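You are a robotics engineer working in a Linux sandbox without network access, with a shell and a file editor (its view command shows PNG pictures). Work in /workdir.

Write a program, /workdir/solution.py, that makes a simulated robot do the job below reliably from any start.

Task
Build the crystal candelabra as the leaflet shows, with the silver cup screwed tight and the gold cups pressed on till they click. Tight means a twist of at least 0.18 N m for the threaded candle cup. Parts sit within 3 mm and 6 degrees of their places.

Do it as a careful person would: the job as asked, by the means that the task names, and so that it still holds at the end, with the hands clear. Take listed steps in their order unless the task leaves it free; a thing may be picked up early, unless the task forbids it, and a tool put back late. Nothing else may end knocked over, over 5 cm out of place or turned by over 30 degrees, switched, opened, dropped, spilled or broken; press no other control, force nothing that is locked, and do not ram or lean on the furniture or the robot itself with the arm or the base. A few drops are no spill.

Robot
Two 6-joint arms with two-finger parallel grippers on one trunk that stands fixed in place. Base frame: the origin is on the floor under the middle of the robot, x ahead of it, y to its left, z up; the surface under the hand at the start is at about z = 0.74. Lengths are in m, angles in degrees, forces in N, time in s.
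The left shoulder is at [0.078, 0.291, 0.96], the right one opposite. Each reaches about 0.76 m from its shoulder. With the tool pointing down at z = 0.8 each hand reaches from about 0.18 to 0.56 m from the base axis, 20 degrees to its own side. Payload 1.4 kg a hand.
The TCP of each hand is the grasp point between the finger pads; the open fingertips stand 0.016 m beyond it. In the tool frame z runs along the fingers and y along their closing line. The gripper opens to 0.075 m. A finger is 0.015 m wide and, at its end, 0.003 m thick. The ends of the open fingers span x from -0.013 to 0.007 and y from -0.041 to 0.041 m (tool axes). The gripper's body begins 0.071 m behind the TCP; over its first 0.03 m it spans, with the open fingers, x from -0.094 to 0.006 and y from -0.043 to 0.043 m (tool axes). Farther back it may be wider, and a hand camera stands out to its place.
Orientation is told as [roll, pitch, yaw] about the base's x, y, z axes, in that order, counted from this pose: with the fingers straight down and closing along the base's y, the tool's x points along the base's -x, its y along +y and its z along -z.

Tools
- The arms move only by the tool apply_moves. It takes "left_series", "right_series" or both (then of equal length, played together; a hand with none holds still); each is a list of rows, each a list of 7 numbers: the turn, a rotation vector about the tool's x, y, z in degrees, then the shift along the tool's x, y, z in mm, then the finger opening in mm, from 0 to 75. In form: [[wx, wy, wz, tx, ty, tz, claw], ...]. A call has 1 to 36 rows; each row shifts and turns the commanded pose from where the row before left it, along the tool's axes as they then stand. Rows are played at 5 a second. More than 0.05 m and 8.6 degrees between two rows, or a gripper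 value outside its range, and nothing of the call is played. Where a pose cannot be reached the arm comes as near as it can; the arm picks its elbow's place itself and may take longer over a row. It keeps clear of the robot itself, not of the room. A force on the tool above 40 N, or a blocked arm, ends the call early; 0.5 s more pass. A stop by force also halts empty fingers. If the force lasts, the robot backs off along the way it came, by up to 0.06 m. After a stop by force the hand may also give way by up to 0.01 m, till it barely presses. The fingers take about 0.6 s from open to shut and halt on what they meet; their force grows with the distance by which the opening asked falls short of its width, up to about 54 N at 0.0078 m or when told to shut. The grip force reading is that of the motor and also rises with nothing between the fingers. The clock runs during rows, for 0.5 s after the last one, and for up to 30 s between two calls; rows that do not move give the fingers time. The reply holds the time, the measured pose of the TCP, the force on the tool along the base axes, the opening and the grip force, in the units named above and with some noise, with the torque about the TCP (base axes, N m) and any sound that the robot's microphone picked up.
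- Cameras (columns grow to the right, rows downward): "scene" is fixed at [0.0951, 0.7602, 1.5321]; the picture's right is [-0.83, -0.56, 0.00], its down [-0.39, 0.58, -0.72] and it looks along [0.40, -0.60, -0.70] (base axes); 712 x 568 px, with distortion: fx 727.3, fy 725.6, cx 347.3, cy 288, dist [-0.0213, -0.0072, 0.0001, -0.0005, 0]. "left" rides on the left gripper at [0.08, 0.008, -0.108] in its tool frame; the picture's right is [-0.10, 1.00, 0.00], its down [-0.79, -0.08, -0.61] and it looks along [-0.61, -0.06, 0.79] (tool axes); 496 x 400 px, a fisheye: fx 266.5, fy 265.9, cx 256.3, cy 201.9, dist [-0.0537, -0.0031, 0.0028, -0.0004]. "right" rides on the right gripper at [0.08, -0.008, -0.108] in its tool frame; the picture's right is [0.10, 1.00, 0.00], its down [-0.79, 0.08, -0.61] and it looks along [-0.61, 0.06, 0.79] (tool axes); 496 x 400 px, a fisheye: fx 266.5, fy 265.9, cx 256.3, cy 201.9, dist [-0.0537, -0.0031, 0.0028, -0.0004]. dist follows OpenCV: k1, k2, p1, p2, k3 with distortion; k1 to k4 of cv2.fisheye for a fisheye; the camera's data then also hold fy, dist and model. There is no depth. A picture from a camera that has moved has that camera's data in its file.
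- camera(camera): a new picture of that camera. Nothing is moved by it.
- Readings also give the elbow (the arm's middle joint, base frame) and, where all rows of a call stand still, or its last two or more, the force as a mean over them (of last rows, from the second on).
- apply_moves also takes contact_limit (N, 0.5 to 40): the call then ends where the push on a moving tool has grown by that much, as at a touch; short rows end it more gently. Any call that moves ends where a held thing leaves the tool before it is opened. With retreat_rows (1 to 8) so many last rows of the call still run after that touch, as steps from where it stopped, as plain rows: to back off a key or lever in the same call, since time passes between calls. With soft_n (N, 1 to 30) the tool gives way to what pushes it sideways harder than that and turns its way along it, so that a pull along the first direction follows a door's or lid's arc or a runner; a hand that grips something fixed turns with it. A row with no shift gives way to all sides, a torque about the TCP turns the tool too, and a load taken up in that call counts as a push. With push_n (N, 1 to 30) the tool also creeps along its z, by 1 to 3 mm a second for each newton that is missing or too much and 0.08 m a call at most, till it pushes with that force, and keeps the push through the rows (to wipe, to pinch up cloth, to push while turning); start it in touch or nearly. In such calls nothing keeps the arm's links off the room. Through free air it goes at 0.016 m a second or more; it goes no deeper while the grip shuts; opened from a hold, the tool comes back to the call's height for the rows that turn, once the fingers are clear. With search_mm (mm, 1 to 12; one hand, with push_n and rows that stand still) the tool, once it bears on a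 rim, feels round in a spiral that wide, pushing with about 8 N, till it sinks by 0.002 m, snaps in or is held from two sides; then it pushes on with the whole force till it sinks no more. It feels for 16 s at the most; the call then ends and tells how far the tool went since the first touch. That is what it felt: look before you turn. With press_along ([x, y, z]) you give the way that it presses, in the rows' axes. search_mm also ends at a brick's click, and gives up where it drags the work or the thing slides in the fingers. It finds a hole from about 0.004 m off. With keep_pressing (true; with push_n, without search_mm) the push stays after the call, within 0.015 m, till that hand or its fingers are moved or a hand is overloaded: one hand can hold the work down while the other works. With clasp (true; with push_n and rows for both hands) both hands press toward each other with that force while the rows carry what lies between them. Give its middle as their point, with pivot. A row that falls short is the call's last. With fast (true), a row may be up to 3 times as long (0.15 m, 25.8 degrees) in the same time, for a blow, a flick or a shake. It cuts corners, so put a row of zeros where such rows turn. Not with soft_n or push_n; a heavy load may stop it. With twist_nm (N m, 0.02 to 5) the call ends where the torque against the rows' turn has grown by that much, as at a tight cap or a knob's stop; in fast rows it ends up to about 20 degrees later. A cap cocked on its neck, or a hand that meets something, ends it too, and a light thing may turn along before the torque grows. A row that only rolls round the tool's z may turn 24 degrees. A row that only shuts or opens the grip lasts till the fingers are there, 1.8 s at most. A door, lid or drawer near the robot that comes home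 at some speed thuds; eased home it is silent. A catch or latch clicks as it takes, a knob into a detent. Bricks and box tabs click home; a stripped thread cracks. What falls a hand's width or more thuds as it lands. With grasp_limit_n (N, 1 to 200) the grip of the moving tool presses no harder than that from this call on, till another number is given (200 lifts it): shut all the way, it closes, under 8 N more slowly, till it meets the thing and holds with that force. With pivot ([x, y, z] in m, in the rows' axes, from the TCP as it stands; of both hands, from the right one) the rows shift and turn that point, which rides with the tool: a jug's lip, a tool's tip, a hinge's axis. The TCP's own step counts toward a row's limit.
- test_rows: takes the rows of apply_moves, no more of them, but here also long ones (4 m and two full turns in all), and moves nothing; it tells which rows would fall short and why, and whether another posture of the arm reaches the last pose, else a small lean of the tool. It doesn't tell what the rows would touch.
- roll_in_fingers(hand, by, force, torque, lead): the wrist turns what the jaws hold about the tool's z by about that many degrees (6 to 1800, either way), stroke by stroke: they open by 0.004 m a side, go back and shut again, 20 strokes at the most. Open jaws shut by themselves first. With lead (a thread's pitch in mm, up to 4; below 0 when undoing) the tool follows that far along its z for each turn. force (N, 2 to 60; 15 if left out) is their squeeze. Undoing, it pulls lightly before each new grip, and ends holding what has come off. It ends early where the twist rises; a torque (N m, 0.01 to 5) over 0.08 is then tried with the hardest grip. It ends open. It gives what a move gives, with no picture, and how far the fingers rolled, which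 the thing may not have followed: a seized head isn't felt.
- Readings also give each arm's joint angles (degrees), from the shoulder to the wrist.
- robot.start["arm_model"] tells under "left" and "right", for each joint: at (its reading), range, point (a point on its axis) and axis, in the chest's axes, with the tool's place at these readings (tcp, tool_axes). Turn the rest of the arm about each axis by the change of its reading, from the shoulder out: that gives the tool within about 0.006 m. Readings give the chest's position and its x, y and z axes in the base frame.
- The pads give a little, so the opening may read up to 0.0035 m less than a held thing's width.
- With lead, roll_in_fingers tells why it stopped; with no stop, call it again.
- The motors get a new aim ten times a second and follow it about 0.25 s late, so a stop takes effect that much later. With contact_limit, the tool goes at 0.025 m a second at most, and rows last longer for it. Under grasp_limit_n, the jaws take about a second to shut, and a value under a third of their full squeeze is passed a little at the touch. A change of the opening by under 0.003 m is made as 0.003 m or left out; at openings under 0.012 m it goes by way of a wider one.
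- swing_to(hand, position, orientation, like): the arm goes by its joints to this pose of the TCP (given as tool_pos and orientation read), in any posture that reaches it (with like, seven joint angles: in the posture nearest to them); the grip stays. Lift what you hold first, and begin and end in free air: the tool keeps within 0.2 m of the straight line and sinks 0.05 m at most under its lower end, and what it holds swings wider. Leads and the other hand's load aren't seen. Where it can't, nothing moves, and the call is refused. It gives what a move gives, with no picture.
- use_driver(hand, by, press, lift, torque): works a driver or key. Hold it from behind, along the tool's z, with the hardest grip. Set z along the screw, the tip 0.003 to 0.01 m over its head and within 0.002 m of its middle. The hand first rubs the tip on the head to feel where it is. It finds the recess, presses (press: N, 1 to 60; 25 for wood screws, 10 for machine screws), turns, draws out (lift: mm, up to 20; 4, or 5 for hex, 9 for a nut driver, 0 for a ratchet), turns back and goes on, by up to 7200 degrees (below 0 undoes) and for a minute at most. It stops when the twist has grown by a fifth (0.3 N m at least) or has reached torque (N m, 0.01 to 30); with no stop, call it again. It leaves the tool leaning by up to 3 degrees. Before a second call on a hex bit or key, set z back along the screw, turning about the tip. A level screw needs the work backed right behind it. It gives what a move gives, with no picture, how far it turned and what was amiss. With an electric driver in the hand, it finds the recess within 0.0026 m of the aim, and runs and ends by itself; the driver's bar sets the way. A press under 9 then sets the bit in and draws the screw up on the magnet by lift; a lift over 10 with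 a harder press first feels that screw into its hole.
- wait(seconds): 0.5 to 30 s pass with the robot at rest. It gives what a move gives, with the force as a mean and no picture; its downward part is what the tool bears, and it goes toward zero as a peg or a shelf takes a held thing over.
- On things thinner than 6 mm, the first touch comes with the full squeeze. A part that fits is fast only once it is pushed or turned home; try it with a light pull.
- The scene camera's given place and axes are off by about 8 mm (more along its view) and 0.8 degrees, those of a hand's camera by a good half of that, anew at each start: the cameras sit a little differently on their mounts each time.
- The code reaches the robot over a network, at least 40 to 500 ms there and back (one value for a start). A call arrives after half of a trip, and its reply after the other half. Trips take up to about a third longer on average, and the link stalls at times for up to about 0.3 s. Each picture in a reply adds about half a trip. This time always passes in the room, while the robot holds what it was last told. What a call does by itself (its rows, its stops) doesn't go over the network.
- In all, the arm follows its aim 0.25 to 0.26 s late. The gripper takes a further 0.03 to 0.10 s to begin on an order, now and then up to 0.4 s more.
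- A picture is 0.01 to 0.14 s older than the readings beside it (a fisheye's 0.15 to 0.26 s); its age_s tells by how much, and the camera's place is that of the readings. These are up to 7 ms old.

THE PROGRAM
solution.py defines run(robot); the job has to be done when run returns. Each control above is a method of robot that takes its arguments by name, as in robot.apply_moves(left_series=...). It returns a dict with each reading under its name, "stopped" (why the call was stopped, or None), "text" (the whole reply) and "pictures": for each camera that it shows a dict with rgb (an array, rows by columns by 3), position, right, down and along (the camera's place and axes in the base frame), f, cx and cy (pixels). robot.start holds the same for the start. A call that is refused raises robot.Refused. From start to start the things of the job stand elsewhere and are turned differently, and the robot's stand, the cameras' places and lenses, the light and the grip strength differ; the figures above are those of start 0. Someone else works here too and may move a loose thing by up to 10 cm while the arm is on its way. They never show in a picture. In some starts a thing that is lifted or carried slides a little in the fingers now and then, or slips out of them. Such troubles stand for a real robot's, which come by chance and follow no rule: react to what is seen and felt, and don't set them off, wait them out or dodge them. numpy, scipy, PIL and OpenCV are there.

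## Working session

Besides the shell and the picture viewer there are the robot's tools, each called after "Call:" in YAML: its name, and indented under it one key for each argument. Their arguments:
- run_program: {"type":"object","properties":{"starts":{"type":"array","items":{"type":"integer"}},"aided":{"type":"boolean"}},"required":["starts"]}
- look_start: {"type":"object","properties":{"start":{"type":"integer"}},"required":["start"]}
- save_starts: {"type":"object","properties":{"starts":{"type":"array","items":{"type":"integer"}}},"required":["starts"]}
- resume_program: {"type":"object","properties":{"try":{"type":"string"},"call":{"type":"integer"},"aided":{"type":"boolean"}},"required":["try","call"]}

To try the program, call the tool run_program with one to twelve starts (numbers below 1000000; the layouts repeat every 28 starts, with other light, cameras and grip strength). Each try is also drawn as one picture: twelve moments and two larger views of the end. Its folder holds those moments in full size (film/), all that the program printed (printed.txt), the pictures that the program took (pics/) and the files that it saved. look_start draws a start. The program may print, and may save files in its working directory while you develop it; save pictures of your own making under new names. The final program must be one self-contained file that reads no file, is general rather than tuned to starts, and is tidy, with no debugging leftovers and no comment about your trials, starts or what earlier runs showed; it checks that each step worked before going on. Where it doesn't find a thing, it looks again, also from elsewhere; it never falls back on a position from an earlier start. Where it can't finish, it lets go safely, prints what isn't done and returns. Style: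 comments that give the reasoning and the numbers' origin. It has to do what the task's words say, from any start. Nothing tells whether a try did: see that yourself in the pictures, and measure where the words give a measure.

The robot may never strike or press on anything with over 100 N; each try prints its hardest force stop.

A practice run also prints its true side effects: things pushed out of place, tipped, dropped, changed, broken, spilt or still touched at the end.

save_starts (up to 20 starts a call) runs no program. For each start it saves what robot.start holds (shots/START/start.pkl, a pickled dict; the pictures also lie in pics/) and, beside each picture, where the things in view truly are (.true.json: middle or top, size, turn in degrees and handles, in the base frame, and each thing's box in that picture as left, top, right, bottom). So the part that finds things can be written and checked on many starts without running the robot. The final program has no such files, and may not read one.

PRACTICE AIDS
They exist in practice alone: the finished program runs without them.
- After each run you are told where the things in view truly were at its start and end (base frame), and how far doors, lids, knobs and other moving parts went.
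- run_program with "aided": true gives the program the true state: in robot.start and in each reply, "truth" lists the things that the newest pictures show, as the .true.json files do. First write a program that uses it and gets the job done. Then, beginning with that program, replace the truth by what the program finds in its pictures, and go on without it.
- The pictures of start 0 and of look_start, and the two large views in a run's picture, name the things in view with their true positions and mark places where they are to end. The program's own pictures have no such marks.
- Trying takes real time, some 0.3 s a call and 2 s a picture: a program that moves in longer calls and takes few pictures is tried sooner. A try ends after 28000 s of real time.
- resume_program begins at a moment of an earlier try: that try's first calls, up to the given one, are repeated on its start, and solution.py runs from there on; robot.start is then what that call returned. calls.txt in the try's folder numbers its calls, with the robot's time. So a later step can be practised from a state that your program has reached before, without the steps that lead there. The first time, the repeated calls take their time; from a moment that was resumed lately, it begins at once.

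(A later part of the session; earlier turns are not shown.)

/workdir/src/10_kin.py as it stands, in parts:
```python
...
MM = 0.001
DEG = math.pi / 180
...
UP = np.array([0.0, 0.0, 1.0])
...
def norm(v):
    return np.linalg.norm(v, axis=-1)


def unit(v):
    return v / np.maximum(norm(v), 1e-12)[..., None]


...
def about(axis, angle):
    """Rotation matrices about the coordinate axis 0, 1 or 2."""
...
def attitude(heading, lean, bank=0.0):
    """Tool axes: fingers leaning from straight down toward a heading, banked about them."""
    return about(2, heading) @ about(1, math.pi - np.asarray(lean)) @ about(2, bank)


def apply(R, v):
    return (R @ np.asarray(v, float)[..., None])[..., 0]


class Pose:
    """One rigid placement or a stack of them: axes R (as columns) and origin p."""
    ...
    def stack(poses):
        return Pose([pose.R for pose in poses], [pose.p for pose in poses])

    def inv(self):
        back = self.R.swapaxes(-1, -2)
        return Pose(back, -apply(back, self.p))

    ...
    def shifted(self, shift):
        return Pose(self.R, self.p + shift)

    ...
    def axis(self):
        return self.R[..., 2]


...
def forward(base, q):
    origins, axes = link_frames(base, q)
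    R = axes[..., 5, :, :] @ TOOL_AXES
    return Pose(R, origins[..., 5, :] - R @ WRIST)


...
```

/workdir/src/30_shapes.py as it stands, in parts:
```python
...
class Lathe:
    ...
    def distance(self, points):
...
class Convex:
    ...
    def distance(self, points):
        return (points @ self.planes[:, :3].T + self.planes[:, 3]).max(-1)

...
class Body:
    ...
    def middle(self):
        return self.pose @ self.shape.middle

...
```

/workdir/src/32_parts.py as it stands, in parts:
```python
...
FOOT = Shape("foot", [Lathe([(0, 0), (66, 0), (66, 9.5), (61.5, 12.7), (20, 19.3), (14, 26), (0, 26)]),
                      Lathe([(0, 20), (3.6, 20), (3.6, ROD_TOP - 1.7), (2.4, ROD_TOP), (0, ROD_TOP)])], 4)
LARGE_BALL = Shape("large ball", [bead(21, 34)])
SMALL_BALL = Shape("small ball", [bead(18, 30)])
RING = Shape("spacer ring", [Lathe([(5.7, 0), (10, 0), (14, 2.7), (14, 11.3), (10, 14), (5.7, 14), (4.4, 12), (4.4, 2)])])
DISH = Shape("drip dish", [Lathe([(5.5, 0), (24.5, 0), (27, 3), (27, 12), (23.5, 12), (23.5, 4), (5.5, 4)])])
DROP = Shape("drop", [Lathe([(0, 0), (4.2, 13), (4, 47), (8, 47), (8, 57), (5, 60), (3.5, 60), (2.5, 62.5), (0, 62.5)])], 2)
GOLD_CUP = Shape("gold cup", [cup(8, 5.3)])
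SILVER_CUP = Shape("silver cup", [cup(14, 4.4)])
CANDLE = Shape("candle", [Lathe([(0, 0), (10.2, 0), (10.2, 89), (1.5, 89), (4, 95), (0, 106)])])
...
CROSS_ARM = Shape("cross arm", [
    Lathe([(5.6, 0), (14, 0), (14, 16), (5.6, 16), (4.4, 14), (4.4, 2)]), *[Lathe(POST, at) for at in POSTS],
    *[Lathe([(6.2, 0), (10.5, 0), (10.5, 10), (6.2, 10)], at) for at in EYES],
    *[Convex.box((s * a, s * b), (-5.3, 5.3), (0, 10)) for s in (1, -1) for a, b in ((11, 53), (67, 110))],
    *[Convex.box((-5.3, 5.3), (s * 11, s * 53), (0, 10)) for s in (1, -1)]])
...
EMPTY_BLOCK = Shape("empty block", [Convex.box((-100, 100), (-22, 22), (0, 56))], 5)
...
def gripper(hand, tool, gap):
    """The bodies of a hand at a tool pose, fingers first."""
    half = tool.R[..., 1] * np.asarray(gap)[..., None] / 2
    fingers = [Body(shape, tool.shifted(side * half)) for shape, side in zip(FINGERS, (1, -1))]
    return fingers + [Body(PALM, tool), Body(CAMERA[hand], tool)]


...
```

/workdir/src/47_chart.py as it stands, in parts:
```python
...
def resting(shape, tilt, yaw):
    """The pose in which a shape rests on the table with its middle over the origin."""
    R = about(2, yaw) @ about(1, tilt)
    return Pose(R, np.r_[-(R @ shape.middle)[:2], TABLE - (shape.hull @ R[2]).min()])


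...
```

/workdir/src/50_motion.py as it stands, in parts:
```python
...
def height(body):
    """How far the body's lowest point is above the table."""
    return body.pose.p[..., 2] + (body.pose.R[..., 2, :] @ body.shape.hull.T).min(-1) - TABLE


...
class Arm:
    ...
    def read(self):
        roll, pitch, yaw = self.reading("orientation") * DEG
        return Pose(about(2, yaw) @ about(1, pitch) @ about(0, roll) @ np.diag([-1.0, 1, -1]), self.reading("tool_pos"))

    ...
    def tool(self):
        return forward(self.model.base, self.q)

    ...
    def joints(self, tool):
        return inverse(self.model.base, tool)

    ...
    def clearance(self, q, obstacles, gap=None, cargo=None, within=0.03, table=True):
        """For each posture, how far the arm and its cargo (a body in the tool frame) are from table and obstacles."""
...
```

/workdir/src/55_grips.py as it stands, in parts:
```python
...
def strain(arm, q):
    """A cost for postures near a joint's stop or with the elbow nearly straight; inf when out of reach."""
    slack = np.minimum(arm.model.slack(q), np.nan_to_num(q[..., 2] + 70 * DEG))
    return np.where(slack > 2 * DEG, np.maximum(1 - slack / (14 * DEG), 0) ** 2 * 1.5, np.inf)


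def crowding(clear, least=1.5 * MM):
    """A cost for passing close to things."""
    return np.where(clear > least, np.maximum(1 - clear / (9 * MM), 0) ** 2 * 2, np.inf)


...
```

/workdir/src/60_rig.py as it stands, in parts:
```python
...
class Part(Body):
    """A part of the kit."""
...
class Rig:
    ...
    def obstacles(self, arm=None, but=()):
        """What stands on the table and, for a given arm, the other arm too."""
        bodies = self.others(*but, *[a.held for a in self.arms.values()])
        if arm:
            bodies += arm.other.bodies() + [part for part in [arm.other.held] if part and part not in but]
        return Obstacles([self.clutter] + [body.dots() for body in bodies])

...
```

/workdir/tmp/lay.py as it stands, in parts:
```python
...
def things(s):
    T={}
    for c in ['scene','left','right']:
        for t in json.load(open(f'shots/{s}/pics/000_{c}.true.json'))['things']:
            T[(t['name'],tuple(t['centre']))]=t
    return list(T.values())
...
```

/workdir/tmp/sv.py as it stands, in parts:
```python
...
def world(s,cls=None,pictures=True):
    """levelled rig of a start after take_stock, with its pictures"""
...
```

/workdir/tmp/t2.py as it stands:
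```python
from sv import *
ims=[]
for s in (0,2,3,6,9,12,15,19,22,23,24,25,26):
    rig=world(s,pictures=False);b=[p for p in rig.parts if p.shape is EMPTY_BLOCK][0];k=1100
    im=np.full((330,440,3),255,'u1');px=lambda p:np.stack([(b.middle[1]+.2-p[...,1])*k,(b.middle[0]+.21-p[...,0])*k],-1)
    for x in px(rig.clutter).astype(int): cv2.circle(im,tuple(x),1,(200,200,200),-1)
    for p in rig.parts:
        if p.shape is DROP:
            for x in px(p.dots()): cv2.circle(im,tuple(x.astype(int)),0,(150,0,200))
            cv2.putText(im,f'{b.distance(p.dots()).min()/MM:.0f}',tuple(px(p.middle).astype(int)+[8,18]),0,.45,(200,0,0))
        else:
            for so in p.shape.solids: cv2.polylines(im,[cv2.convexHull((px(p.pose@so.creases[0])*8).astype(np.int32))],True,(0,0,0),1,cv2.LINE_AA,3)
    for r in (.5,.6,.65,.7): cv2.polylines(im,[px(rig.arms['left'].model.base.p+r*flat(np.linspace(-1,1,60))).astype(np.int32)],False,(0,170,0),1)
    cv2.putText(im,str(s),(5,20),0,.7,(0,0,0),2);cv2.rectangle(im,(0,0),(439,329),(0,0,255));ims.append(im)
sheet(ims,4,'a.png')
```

View /workdir/tmp/a.png

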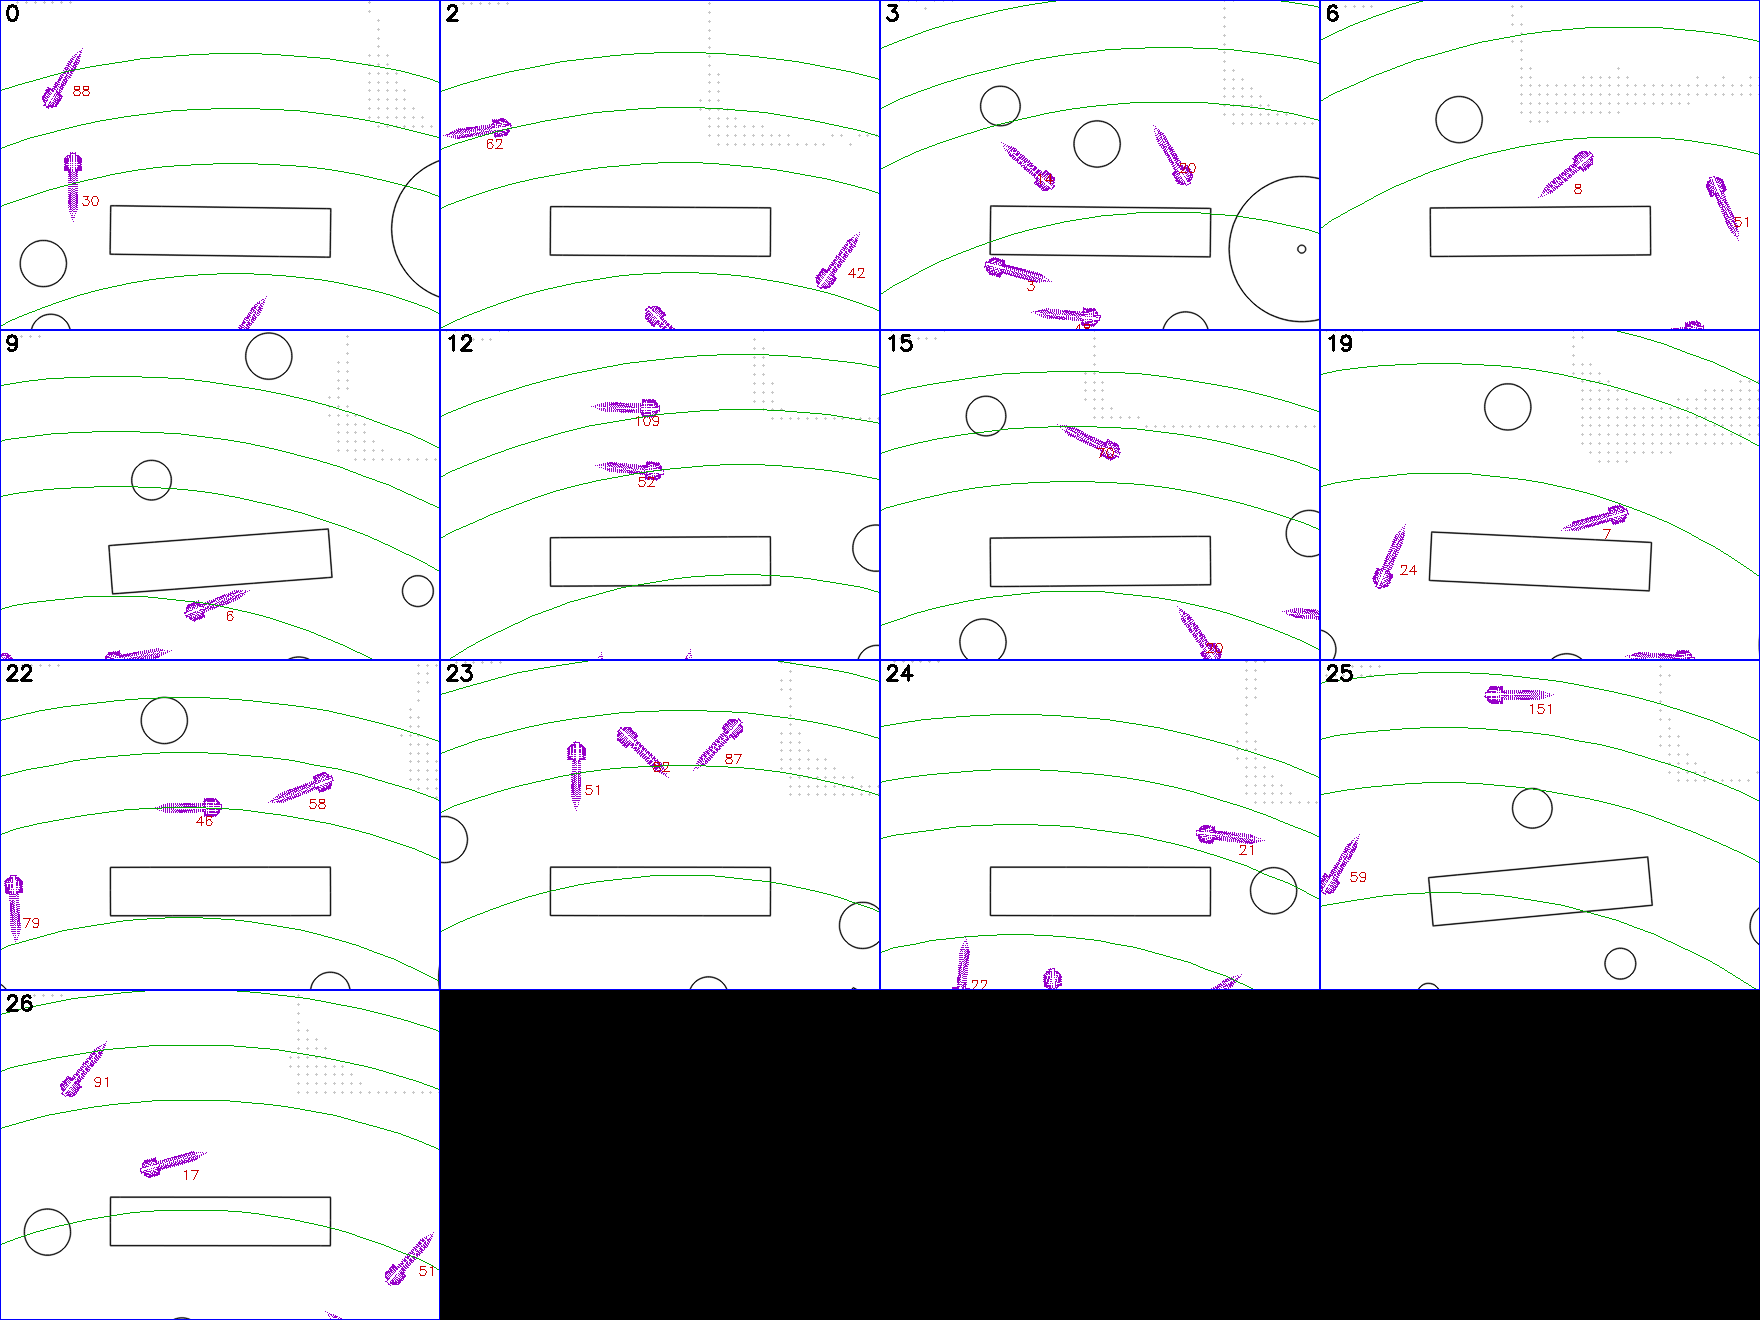

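```bash
cd /workdir/tmp; cat > t3.py <<'E'
from sv import *
def pinch(rig,arm,p,obs,N=400000,least=.001):
    R_=np.random.default_rng(0);u=R_.uniform
    z=np.where(u(0,1,N)<.4,52.5,u(13,40,N));width=np.where(z>47,16,8.4)*MM
    place=p.pose.p+z[:,None]*MM*p.pose.axis
    rad=math.atan2(*(p.middle-arm.model.base.p)[1::-1])
    lean=u(0,58,N)*DEG;R=attitude(rad+u(-110,110,N)*DEG,lean,u(-180,180,N)*DEG)
    skew=np.abs(np.arcsin(R[:,:,1]@p.pose.axis));tilt=np.abs(np.arcsin(R[:,2,1]))
    spot=np.c_[u(-.5,5,N),np.zeros(N),u(9,14.2,N)]*MM
    tools=Pose(R,place-apply(R,spot));q=arm.joints(tools)
    depth=np.minimum.reduce([.016-spot[:,2],.007-spot[:,0],(spot[:,0]+.002+(.016-spot[:,2]))*.707])
    cost=strain(arm,q)+(skew/(40*DEG))**2+(tilt/(30*DEG))**2+(.003/depth)**2
    # the contacts lie this far along the axis from the place
    half=(width/2*np.tan(skew)+.005*np.sin(skew)*np.tan(skew)+.005*np.cos(skew))
    ok=np.isfinite(cost)&(skew<np.where(z>47,35,65)*DEG)&(tilt<42*DEG)&(z*MM-half>.004)
    spare=u(7,18,N)*MM;op=(width+spare+.012*np.sin(skew))/np.cos(skew)
    k=np.nonzero(ok)[0];h=[height(b) for b in gripper(arm.hand,tools[k],width[k]-.001)];k=k[np.minimum(*h[:2])>.0005]
    lift=np.maximum(0,.0005-np.minimum(*[height(b) for b in gripper(arm.hand,tools[k],op[k])[:2]]))
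    T=tools[k].shifted(lift[:,None]*UP);h=[height(b) for b in gripper(arm.hand,T,op[k])];c=cost[k]+crowding(h[2])+crowding(h[3]-.002)+(.008/spare[k])**2
    g=np.nonzero(np.isfinite(c))[0];g=g[np.argsort(c[g])][:5000]
    cl=arm.clearance(arm.joints(T[g]),obs,op[k][g],within=.006,table=False);tot=c[g]+np.where(cl>least,(1-cl/.006)**2*2,np.inf)
    b=np.argmin(tot);i=k[g[b]]
    return f'n={np.isfinite(tot).sum():4d}/{len(g)} cost {tot[b]:.1f} z{z[i]:.0f} skew{skew[i]/DEG:.0f} tilt{tilt[i]/DEG:.0f} lean{lean[i]/DEG:.0f} depth{depth[i]/MM:.1f} spare{spare[i]/MM:.0f} open{op[i]/MM:.0f} lift{lift[g[b]]/MM:.1f} clear{cl[b]/MM:.1f}'
C={0:[(.73,.45)],2:[(.68,.48)],3:[(.5,.44),(.6,.43)],6:[(.53,.35)],9:[(.55,.21)],12:[(.65,.4),(.71,.41)],15:[(.7,.28)],19:[(.53,.16)],22:[(.67,.2),(.66,.3)],23:[(.68,.27)],24:[(.65,.1)],25:[(.74,.23),None],26:[(.61,.31)]}
if __name__=='__main__':
  for s in map(int,sys.argv[1:]):
    rig=world(s,pictures=False)
    for xy in C[s]:
        if xy is None:
            b=[p for p in rig.parts if p.shape is EMPTY_BLOCK][0];a=b.pose.R[:,0]*np.sign(b.pose.R[1,0]);yaw=math.atan2(a[1],a[0])-math.pi/2
            p=Part(DROP,resting(DROP,84.5*DEG,yaw).shifted((b.middle+a*.1075)*[1,1,0]));rig.parts.append(p)
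        else: p=min(rig.parts,key=lambda p:norm(p.middle[:2]-xy))
        print(s,xy,pinch(rig,rig.arms['left'],p,rig.obstacles()),flush=True)
E
export OMP_NUM_THREADS=1 OPENBLAS_NUM_THREADS=1; (python3 t3.py 0 2 3 6 9 12 15 > s1.txt 2>&1 &  python3 t3.py 19 22 23 24 25 26 > s2.txt 2>&1; wait); cat s1.txt s2.txt
```

```text
0 (0.73, 0.45) n=  67/242 cost 1.5 z52 skew10 tilt10 lean49 depth3.8 spare15 open34 lift1.3 clear6.0
2 (0.68, 0.48) n= 335/763 cost 2.1 z52 skew35 tilt15 lean49 depth3.2 spare15 open46 lift3.3 clear6.0
3 (0.5, 0.44) n=   0/5000 cost inf z52 skew1 tilt1 lean15 depth6.0 spare17 open33 lift0.0 clear-10.6
3 (0.6, 0.43) n=  51/5000 cost 1.6 z28 skew28 tilt4 lean19 depth3.3 spare15 open32 lift0.6 clear5.6
6 (0.53, 0.35) n=   0/5000 cost inf z52 skew3 tilt2 lean3 depth6.5 spare18 open34 lift0.0 clear-4.8
9 (0.55, 0.21) n=   3/5000 cost 1.8 z52 skew2 tilt17 lean27 depth4.3 spare14 open30 lift1.9 clear2.6
12 (0.65, 0.4) n= 287/5000 cost 1.8 z52 skew1 tilt15 lean15 depth4.2 spare11 open27 lift0.7 clear3.2
12 (0.71, 0.41) n= 303/604 cost 1.7 z52 skew31 tilt11 lean48 depth3.7 spare15 open43 lift2.4 clear6.0
15 (0.7, 0.28) n= 376/1889 cost 2.0 z52 skew5 tilt15 lean38 depth3.0 spare15 open32 lift1.2 clear3.4
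19 (0.53, 0.16) n=   0/5000 cost inf z52 skew3 tilt2 lean3 depth6.5 spare18 open34 lift0.0 clear-2.2
22 (0.67, 0.2) n= 422/2336 cost 1.7 z36 skew5 tilt16 lean34 depth3.1 spare16 open25 lift2.1 clear4.1
22 (0.66, 0.3) n=  13/5000 cost 2.8 z37 skew2 tilt16 lean16 depth4.0 spare12 open21 lift1.1 clear1.8
23 (0.68, 0.27) n= 492/2692 cost 0.7 z52 skew7 tilt4 lean48 depth4.4 spare18 open36 lift0.4 clear6.0
24 (0.65, 0.1) n=  98/3320 cost 3.0 z32 skew26 tilt23 lean29 depth2.8 spare15 open32 lift4.7 clear3.2
25 (0.74, 0.23) n=  97/156 cost 3.0 z52 skew29 tilt23 lean56 depth2.3 spare17 open44 lift4.9 clear6.0
25 None n=  24/5000 cost 2.0 z52 skew33 tilt7 lean7 depth4.1 spare15 open45 lift1.2 clear3.1
26 (0.61, 0.31) n=   0/5000 cost inf z52 skew2 tilt2 lean16 depth6.4 spare17 open33 lift0.0 clear-11.7
```

```bash
cd /workdir/tmp; sed -i 's/\[:5000\]/[:60000]/; s/N=400000/N=1000000/' t3.py; python3 - <<'E'
s=open('t3.py').read()
s=s.replace("cl=arm.clearance(arm.joints(T[g]),obs,op[k][g],within=.006,table=False);","cl=np.concatenate([arm.clearance(arm.joints(T[x]),obs,op[k][x],within=.006,table=False) for x in np.array_split(g,len(g)//1000+1)]);")
open('t3.py','w').write(s)
E
export OMP_NUM_THREADS=1 OPENBLAS_NUM_THREADS=1; time (python3 t3.py 3 6 9 > s1.txt 2>&1 &  python3 t3.py 19 26 22 > s2.txt 2>&1; wait); cat s1.txt s2.txt
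```

```text
3 (0.5, 0.44) n=  46/60000 cost 2.5 z34 skew11 tilt19 lean20 depth3.9 spare9 open20 lift1.9 clear2.7
3 (0.6, 0.43) n=1106/38629 cost 1.7 z23 skew26 tilt3 lean19 depth3.0 spare16 open33 lift0.2 clear5.7
6 (0.53, 0.35) n=   3/60000 cost 3.2 z37 skew47 tilt2 lean25 depth4.1 spare15 open48 lift0.5 clear1.7
9 (0.55, 0.21) n= 726/60000 cost 1.7 z52 skew7 tilt18 lean26 depth4.3 spare11 open29 lift2.1 clear3.5
19 (0.53, 0.16) n=   0/60000 cost inf z52 skew4 tilt1 lean6 depth6.3 spare18 open35 lift0.0 clear-10.0
26 (0.61, 0.31) n=   7/60000 cost 3.4 z39 skew58 tilt14 lean22 depth3.7 spare14 open62 lift6.3 clear6.0
22 (0.67, 0.2) n=1104/5730 cost 1.5 z52 skew8 tilt14 lean45 depth3.4 spare14 open32 lift1.9 clear5.0
22 (0.66, 0.3) n= 125/14895 cost 2.6 z34 skew0 tilt16 lean16 depth3.7 spare13 open21 lift1.3 clear1.7
real	0m54.678s
user	1m26.329s
sys	0m4.784s
```

```bash
cd /workdir
cat > src/55_grips.py <<'E'


# ======================================================================================
# Choosing grips. Costs are in no unit: up to about 1 is comfortable, 3 is just possible.
# ======================================================================================

SPINS = np.arange(36) * 10 * DEG
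# Spots on the pad (x, z in the tool frame, mm) that may bear on a part, and what each costs: the
# nearer to the fingertips, the less pad there is round it.
PAD_SPOTS = (((-2, 1), 0.0), ((0, 6), 0.1), ((1, 9.5), 0.3), ((3, 11.5), 0.6), ((3, 13), 1.2))
# Where each part can be gripped: place (mm), width there (mm), heading of the fingers' plane, and
# whether the part can be put into its seat that way.
HOLDS = {
    FOOT: [((0, 0, 138), 7, 0, True)], LARGE_BALL: [((0, 0, 17), 41, 0, True)], SMALL_BALL: [((0, 0, 15), 35, 0, True)],
    RING: [((0, 0, 8), 27.5, 0, True)], DISH: [((0, 0, 8.5), 53.6, 0, True)], CANDLE: [((0, 0, 66), 20.4, 0, True)],
    DROP: [((0, 0, 52.5), 16, 0, True), ((0, 0, 27), 8.4, 0, False)],
    GOLD_CUP: [((0, 0, 25), 29, 0, True), ((0, 0, 4), 18, 0, False)],
    SILVER_CUP: [((0, 0, 31), 29, 0, True), ((0, 0, 7), 18, 0, False)],
    CROSS_ARM: [((0, -32, 8), 11, 90, True), ((0, -32, 8), 11, -90, True), ((-32, 0, 8), 11, 0, False), ((-32, 0, 8), 11, 180, False)]}
# Where a part can be pinched just to move it about: from and to which height (mm), its width there (mm),
# and how far from square to its axis the fingers may close (degrees).
PINCHES = {DROP: [(52, 53, 16, 35), (18, 40, 8.4, 50), (27, 36, 8.4, 80)], LARGE_BALL: [(16, 22, 41, 33)],
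           SMALL_BALL: [(14, 19, 35, 33)], RING: [(6, 9, 27.5, 15)], DISH: [(7, 9, 53.6, 8)], CANDLE: [(30, 75, 20.4, 25)],
           GOLD_CUP: [(18, 30, 29, 40)], SILVER_CUP: [(24, 36, 29, 40)]}
FLOOR = 1.2 * MM  # how near to the table the open fingertips may be planned

# A way to hold a part: the tool's pose in the part's frame, the place that is gripped and its width, the spot of
# the pads that bears on it, and a cost. The pitch is 0 with the fingers pointing down the part's axis and grows
# as they lean forward. `seats` tells whether the part can be seated that way, `square` whether it is no mere pinch.
Grip = collections.namedtuple("Grip", "tool place width spot cost pitch seats square")
Grip.__hash__, Grip.__eq__ = object.__hash__, object.__eq__
# A grip at one place: the tool's pose there, the offset from which the hand comes, how far the fingers are
# open, and how much higher than that pose it has to begin for the open fingers to clear the table.
Reach = collections.namedtuple("Reach", "cost arm part grip tool way opening lift")


def square_grip(hold, pitch, spot, cost):
    place, width, heading, seats = hold
    R, place, spot = attitude(heading * DEG, pitch * DEG), np.array(place) * MM, np.array([spot[0], 0, spot[1]]) * MM
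    return Grip(Pose(R, place - R @ spot), place, width * MM, spot, cost, pitch, seats, True)


@functools.cache
def grips_of(shape):
    """The grips in which the fingers close on the intended place and the part stays off the palm."""
    def fits(grip):
        gaps = [body.distance(shape.dots).min() for body in gripper("left", grip.tool, grip.width + 2 * MM)]
        return min(gaps[:2]) > 0 and min(gaps[2:]) > 4 * MM

    grips = (square_grip(hold, pitch, *spot) for hold in HOLDS[shape] for pitch in range(-180, 180, 6) for spot in PAD_SPOTS)
    return list(filter(fits, grips))


def strain(arm, q):
    """A cost for postures near a joint's stop or with the elbow nearly straight; inf when out of reach."""
    slack = np.minimum(arm.model.slack(q), np.nan_to_num(q[..., 2] + 70 * DEG))
    return np.where(slack > 2 * DEG, np.maximum(1 - slack / (14 * DEG), 0) ** 2 * 1.5, np.inf)


def crowding(clear, least=1.5 * MM):
    """A cost for passing close to things."""
    return np.where(clear > least, np.maximum(1 - clear / (9 * MM), 0) ** 2 * 2, np.inf)


def finger_height(tools, opening):
    return np.minimum(*[height(finger) for finger in gripper("left", tools, opening)[:2]])


def ranked(arm, tools, cost, opening, obstacles, kind=None, band=0.0, putting=False):
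    """Add to the costs of tool poses what it takes an arm to get there and away.

    Gives (cost, index, offset to come from) for the best pose of each kind, as far as it is within `band`
    of the best of all, cheapest first. Checking for room is slow, so it is done for promising poses only.
    """
    q, kind = arm.joints(tools), np.zeros(len(cost), int) if kind is None else kind
    # The wrist should be turned no further than need be, above all where the work is fine.
    cost = cost + strain(arm, q) + (0.4 if putting else 0.15) * np.nan_to_num(q[:, 4:] ** 2).sum(1)
    todo, best, found = np.nonzero(np.isfinite(cost))[0], np.full(kind.max(initial=0) + 1, np.inf), {}
    over = [height(body) for body in gripper(arm.hand, tools[todo], opening[todo])]
    cost[todo] += np.where(np.minimum(*over[:2]) > 0.99 * FLOOR, crowding(over[2]) + crowding(over[3] - 2 * MM), np.inf)
    todo, batch = todo[np.argsort(cost[todo])], 60
    while len(todo := todo[cost[todo] < np.minimum(best[kind[todo]], best.min() + band)]):
        some, todo, batch = todo[:batch], todo[batch:], min(2 * batch, 1000)
        cost[some] += crowding(arm.clearance(q[some], obstacles, opening[some], within=9 * MM, table=False))
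        some = some[cost[some] < np.minimum(best[kind[some]], best.min() + band)]
        back = -tools.axis[some, None]
        ways = 0 * back + 30 * MM * UP if putting else 40 * MM * unit(np.concatenate([UP + back, 0 * back + UP, back], 1))
        path = arm.joints(tools[some, None, None].shifted(ways[:, :, None] * np.array([0.25, 0.6, 1])[:, None]))
        trip = strain(arm, path)
        ok = np.isfinite(trip)
        gaps = np.broadcast_to(opening[some, None, None], ok.shape)[ok]
        trip[ok] += crowding(arm.clearance(path[ok], obstacles, gaps, within=9 * MM, table=False))
        trip = trip.max(2) + 0.05 * np.arange(ways.shape[1])
        for k, way, total in zip(some, ways[np.arange(len(some)), trip.argmin(1)], cost[some] + 0.5 * trip.min(1)):
            if total < best[kind[k]]:
                best[kind[k]], found[kind[k]] = total, (total, k, way)
    return sorted(entry for entry in found.values() if entry[0] <= best.min() + band)


def spins_for(part, grips):
    """The turns about a part's own axis at which each grip is worth trying (turns x grips)."""
    if abs(part.pose.axis[2]) > 0.98:
        return SPINS[::18, None] if part.shape is CROSS_ARM else SPINS[:, None]
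    # On a part that lies, the fingers close level at just two turns.
    up, across = part.pose.R[2], np.array([grip.tool.R[:, 1] for grip in grips])
    middle = math.atan2(up[1], up[0]) - np.arctan2(across[:, 1], across[:, 0])
    return np.array([middle + (side * 90 + bank) * DEG for side in (1, -1) for bank in (0, -10, 10, -20, 20)])


def reaches(arm, part, costs, obstacles, band=0.0, putting=False):
    """How an arm can grip a part where it is, or is to be put, cheapest first; `costs` maps the grips to try to theirs."""
    grips = list(costs)
    if not grips:
        return []
    spins, kind = (a.ravel() for a in np.broadcast_arrays(spins_for(part, grips), np.arange(len(grips))))
    tools = part.pose @ Pose(about(2, spins), np.zeros(3)) @ Pose.stack([grip.tool for grip in grips])[kind]
    cost = np.array(list(costs.values()))[kind] + 3 * np.abs(tools.R[:, 2, 1])
    opening = np.minimum(np.array([grip.width for grip in grips])[kind] + (10 if putting else 15) * MM, 75 * MM)
    return [Reach(total, arm, part, grips[kind[k]], tools[k], way, opening[k], 0.0)
            for total, k, way in ranked(arm, tools, cost, opening, obstacles, kind, band, putting)]


def pinch(arm, part, obstacles, seed):
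    """The best of many random pinches, for a part that lies too far or too near to something for a square grip.

    The fingers may close aslant to the part, which then turns between them, and on a slope; the lower
    fingertip then sweeps the table while the hand comes down.
    """
    random, rows, best = np.random.default_rng(seed), np.array(PINCHES[part.shape], float), None
    ahead = math.atan2(*(part.middle - arm.model.base.p)[1::-1])
    for round_ in range(7):
        if best and round_ % 2:
            numbers = (chosen + random.normal(0, 0.03, (10000, 8)) * random.uniform(0.2, 1.5, (10000, 1))).clip(0, 0.999)
        elif best and best.cost < 3.5:
            break
        else:
            numbers = random.random((200000, 8))
        row, along, heading, lean, roll, inward, across, spare = numbers.T
        low, high, width, most = (rows[(row * len(rows)).astype(int)] * [MM, MM, MM, DEG]).T
        heading = (heading - 0.5) * 240 * DEG
        R = attitude(ahead + heading, lean * 62 * DEG, heading + (roll - 0.5) * 280 * DEG)
        skew_, slope = np.abs(np.arcsin(R[:, :, 1] @ part.pose.axis)), np.abs(np.arcsin(R[:, 2, 1]))
        # The spot lies 2 to 12 mm in from the pad's end, and the pad widens from 9 mm there at 45 degrees.
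        inward, spare = (2 + 10 * inward**2) * MM, (7 + 11 * spare) * MM
        across = 2 * MM + across * (4 * MM + inward)
        depth = np.minimum.reduce([inward, across, (9 * MM + inward - across) * 0.7])
        spot, place = np.c_[7 * MM - across, 0 * across, 16 * MM - inward], UP * (low + (high - low) * along)[:, None]
        tools = Pose(R, part.pose @ place - apply(R, spot))
        live = np.nonzero((skew_ < most) & (slope < 40 * DEG) & np.isfinite(arm.joints(tools)).all(1))[0]
        live = live[finger_height(tools[live], width[live] - 1 * MM) > 0.5 * MM]
        # A slender part that lies aslant between the pads, which are some 12 mm wide there, needs more room.
        opening = (width + spare + 12 * MM * np.sin(skew_)) / np.cos(skew_) if part.shape is DROP else width + spare
        opening = np.minimum(opening[live], 75 * MM)
        lift = np.maximum(FLOOR - finger_height(tools[live], opening), 0)
        cost = ((skew_ / (45 * DEG)) ** 2 + (slope / (30 * DEG)) ** 2 + (3 * MM / depth) ** 2 + (8 * MM / spare) ** 2)[live]
        cost[cost > (best.cost if best else np.inf)] = np.inf
        for total, i, way in ranked(arm, tools[live].shifted(UP * lift[:, None]), cost, opening, obstacles):
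            if not best or total < best.cost:
                k = live[i]
                grip = Grip(part.pose.inv() @ tools[k], place[k], width[k], spot[k], cost[i], None, False, False)
                best, chosen = Reach(total, arm, part, grip, tools[k], way, opening[i], lift[i]), numbers[k]
    return best


def cheapest(options):
    return min(filter(None, options), key=lambda option: option[0], default=None)
E
sed -i 's/^FROM_ABOVE = .*/FROM_ABOVE = square_grip(HOLDS[SILVER_CUP][0], 0, (-2, 2), 0.0)/' src/65_skills.py
cat > tmp/t4.py <<'E'
from t3 import *
C[9].append((.77,.16))
for s in map(int,sys.argv[1:]):
    rig=world(s,pictures=False)
    for xy in C[s]:
        if xy is None:
            b=[p for p in rig.parts if p.shape is EMPTY_BLOCK][0];a=b.pose.R[:,0]*np.sign(b.pose.R[1,0]);yaw=math.atan2(a[1],a[0])-math.pi/2
            p=Part(DROP,resting(DROP,84.5*DEG,yaw).shifted((b.middle+a*.1075)*[1,1,0]));rig.parts.append(p)
        else: p=min(rig.parts,key=lambda p:norm(p.middle[:2]-xy))
        t=time.time();r=pinch(rig.arms['left'],p,rig.obstacles(),0)
        print(s,xy,f'{time.time()-t:.0f}s',r and f'cost {r.cost:.1f} own {r.grip.cost:.1f} z{r.grip.place[2]/MM:.0f} skew{np.arcsin(r.tool.R[:,1]@p.pose.axis)/DEG:.0f} tilt{np.arcsin(r.tool.R[2,1])/DEG:.0f} lean{np.arccos(-r.tool.axis[2])/DEG:.0f} spot{r.grip.spot[::2]/MM} open{r.opening/MM:.0f} lift{r.lift/MM:.1f} q{(r.arm.joints(r.tool)/DEG).round()}',flush=True)
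E
cd tmp; sed -i 's/^def pinch(/def pinch0(/' t3.py; export OMP_NUM_THREADS=1 OPENBLAS_NUM_THREADS=1; (python3 t4.py 0 2 3 6 9 12 15 > s1.txt 2>&1 &  python3 t4.py 19 22 23 24 25 26 > s2.txt 2>&1; wait); cat s1.txt s2.txt
```

```text
0 (0.73, 0.45) 0s cost 1.6 own 1.5 z53 skew16 tilt6 lean49 spot[ 0.68 13.04] open35 lift1.6 q[ 18.  83. -58.  21. -22.  29.]
2 (0.68, 0.48) 0s cost 2.2 own 1.7 z52 skew24 tilt-23 lean35 spot[-0.19 12.26] open43 lift6.0 q[  24.   84.  -58.   37.  -22. -103.]
3 (0.5, 0.44) 10s cost 3.2 own 1.9 z23 skew12 tilt18 lean19 spot[-0.5  12.97] open23 lift3.1 q[ 10.  41.  19.  13.   2. 103.]
3 (0.6, 0.43) 1s cost 1.6 own 1.4 z24 skew-29 tilt-2 lean19 spot[ 3.57 12.56] open35 lift0.6 q[ 14.  77. -57.  53.  -0.  -5.]
6 (0.53, 0.35) 5s cost 3.4 own 3.2 z53 skew-32 tilt-24 lean44 spot[ 3.48 13.73] open44 lift6.6 q[ 16.  50.   4.  13. -37.  16.]
9 (0.55, 0.21) 7s cost 2.7 own 1.6 z52 skew-5 tilt16 lean31 spot[ 2.47 12.66] open29 lift2.6 q[ -6.  45.   9.  12. -20.  69.]
9 (0.77, 0.16) 2s cost 4.4 own 3.3 z19 skew32 tilt32 lean61 spot[ 0.57 13.47] open58 lift5.1 q[ -8.  88. -61.   5. -23.  51.]
12 (0.65, 0.4) 3s cost 2.5 own 1.5 z28 skew0 tilt16 lean17 spot[ 2.81 12.57] open21 lift2.5 q[  8.  78. -58.  56.  -7. 102.]
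12 (0.71, 0.41) 0s cost 1.8 own 1.5 z52 skew-28 tilt-16 lean44 spot[ 3.31 12.29] open45 lift4.7 q[  4.  80. -56.  31.  27. -55.]
15 (0.7, 0.28) 2s cost 2.3 own 1.7 z53 skew22 tilt-23 lean23 spot[ 2.17 12.02] open37 lift5.0 q[  1.  79. -58.  47.   2. -90.]
19 (0.53, 0.16) 33s cost 4.5 own 3.7 z40 skew-49 tilt-31 lean36 spot[ 4.15 13.04] open50 lift11.7 q[ -7.  58. -14.  33. -34.   2.]
22 (0.67, 0.2) 0s cost 1.8 own 1.6 z53 skew-26 tilt15 lean34 spot[ 1.99 12.59] open41 lift4.0 q[-13.  79. -57.  36.  -3.  31.]
22 (0.66, 0.3) 7s cost 3.4 own 1.7 z29 skew5 tilt16 lean16 spot[ 1.02 12.53] open19 lift2.3 q[ -3.  80. -61.  57.  -5.  90.]
23 (0.68, 0.27) 0s cost 0.9 own 0.8 z52 skew11 tilt6 lean44 spot[ 2.48 11.32] open36 lift1.6 q[  2.  79. -54.  34. -31.  49.]
24 (0.65, 0.1) 2s cost 2.7 own 2.1 z32 skew36 tilt14 lean30 spot[ 3.34 12.98] open39 lift4.5 q[-19.  77. -54.  39.  -8.  42.]
25 (0.74, 0.23) 0s cost 2.8 own 2.5 z32 skew32 tilt20 lean51 spot[ 4.36 13.23] open38 lift5.9 q[ -1.  83. -57.  21. -29.  53.]
25 None 4s cost 2.2 own 1.2 z53 skew-35 tilt-5 lean6 spot[ 2.3  10.41] open49 lift0.8 q[  6.  76. -56.  65.  -2. -34.]
26 (0.61, 0.31) 4s cost 3.2 own 3.1 z32 skew65 tilt-6 lean17 spot[ 0.67 12.33] open75 lift4.2 q[  4.  75. -54.  56.  -9.   8.]
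```

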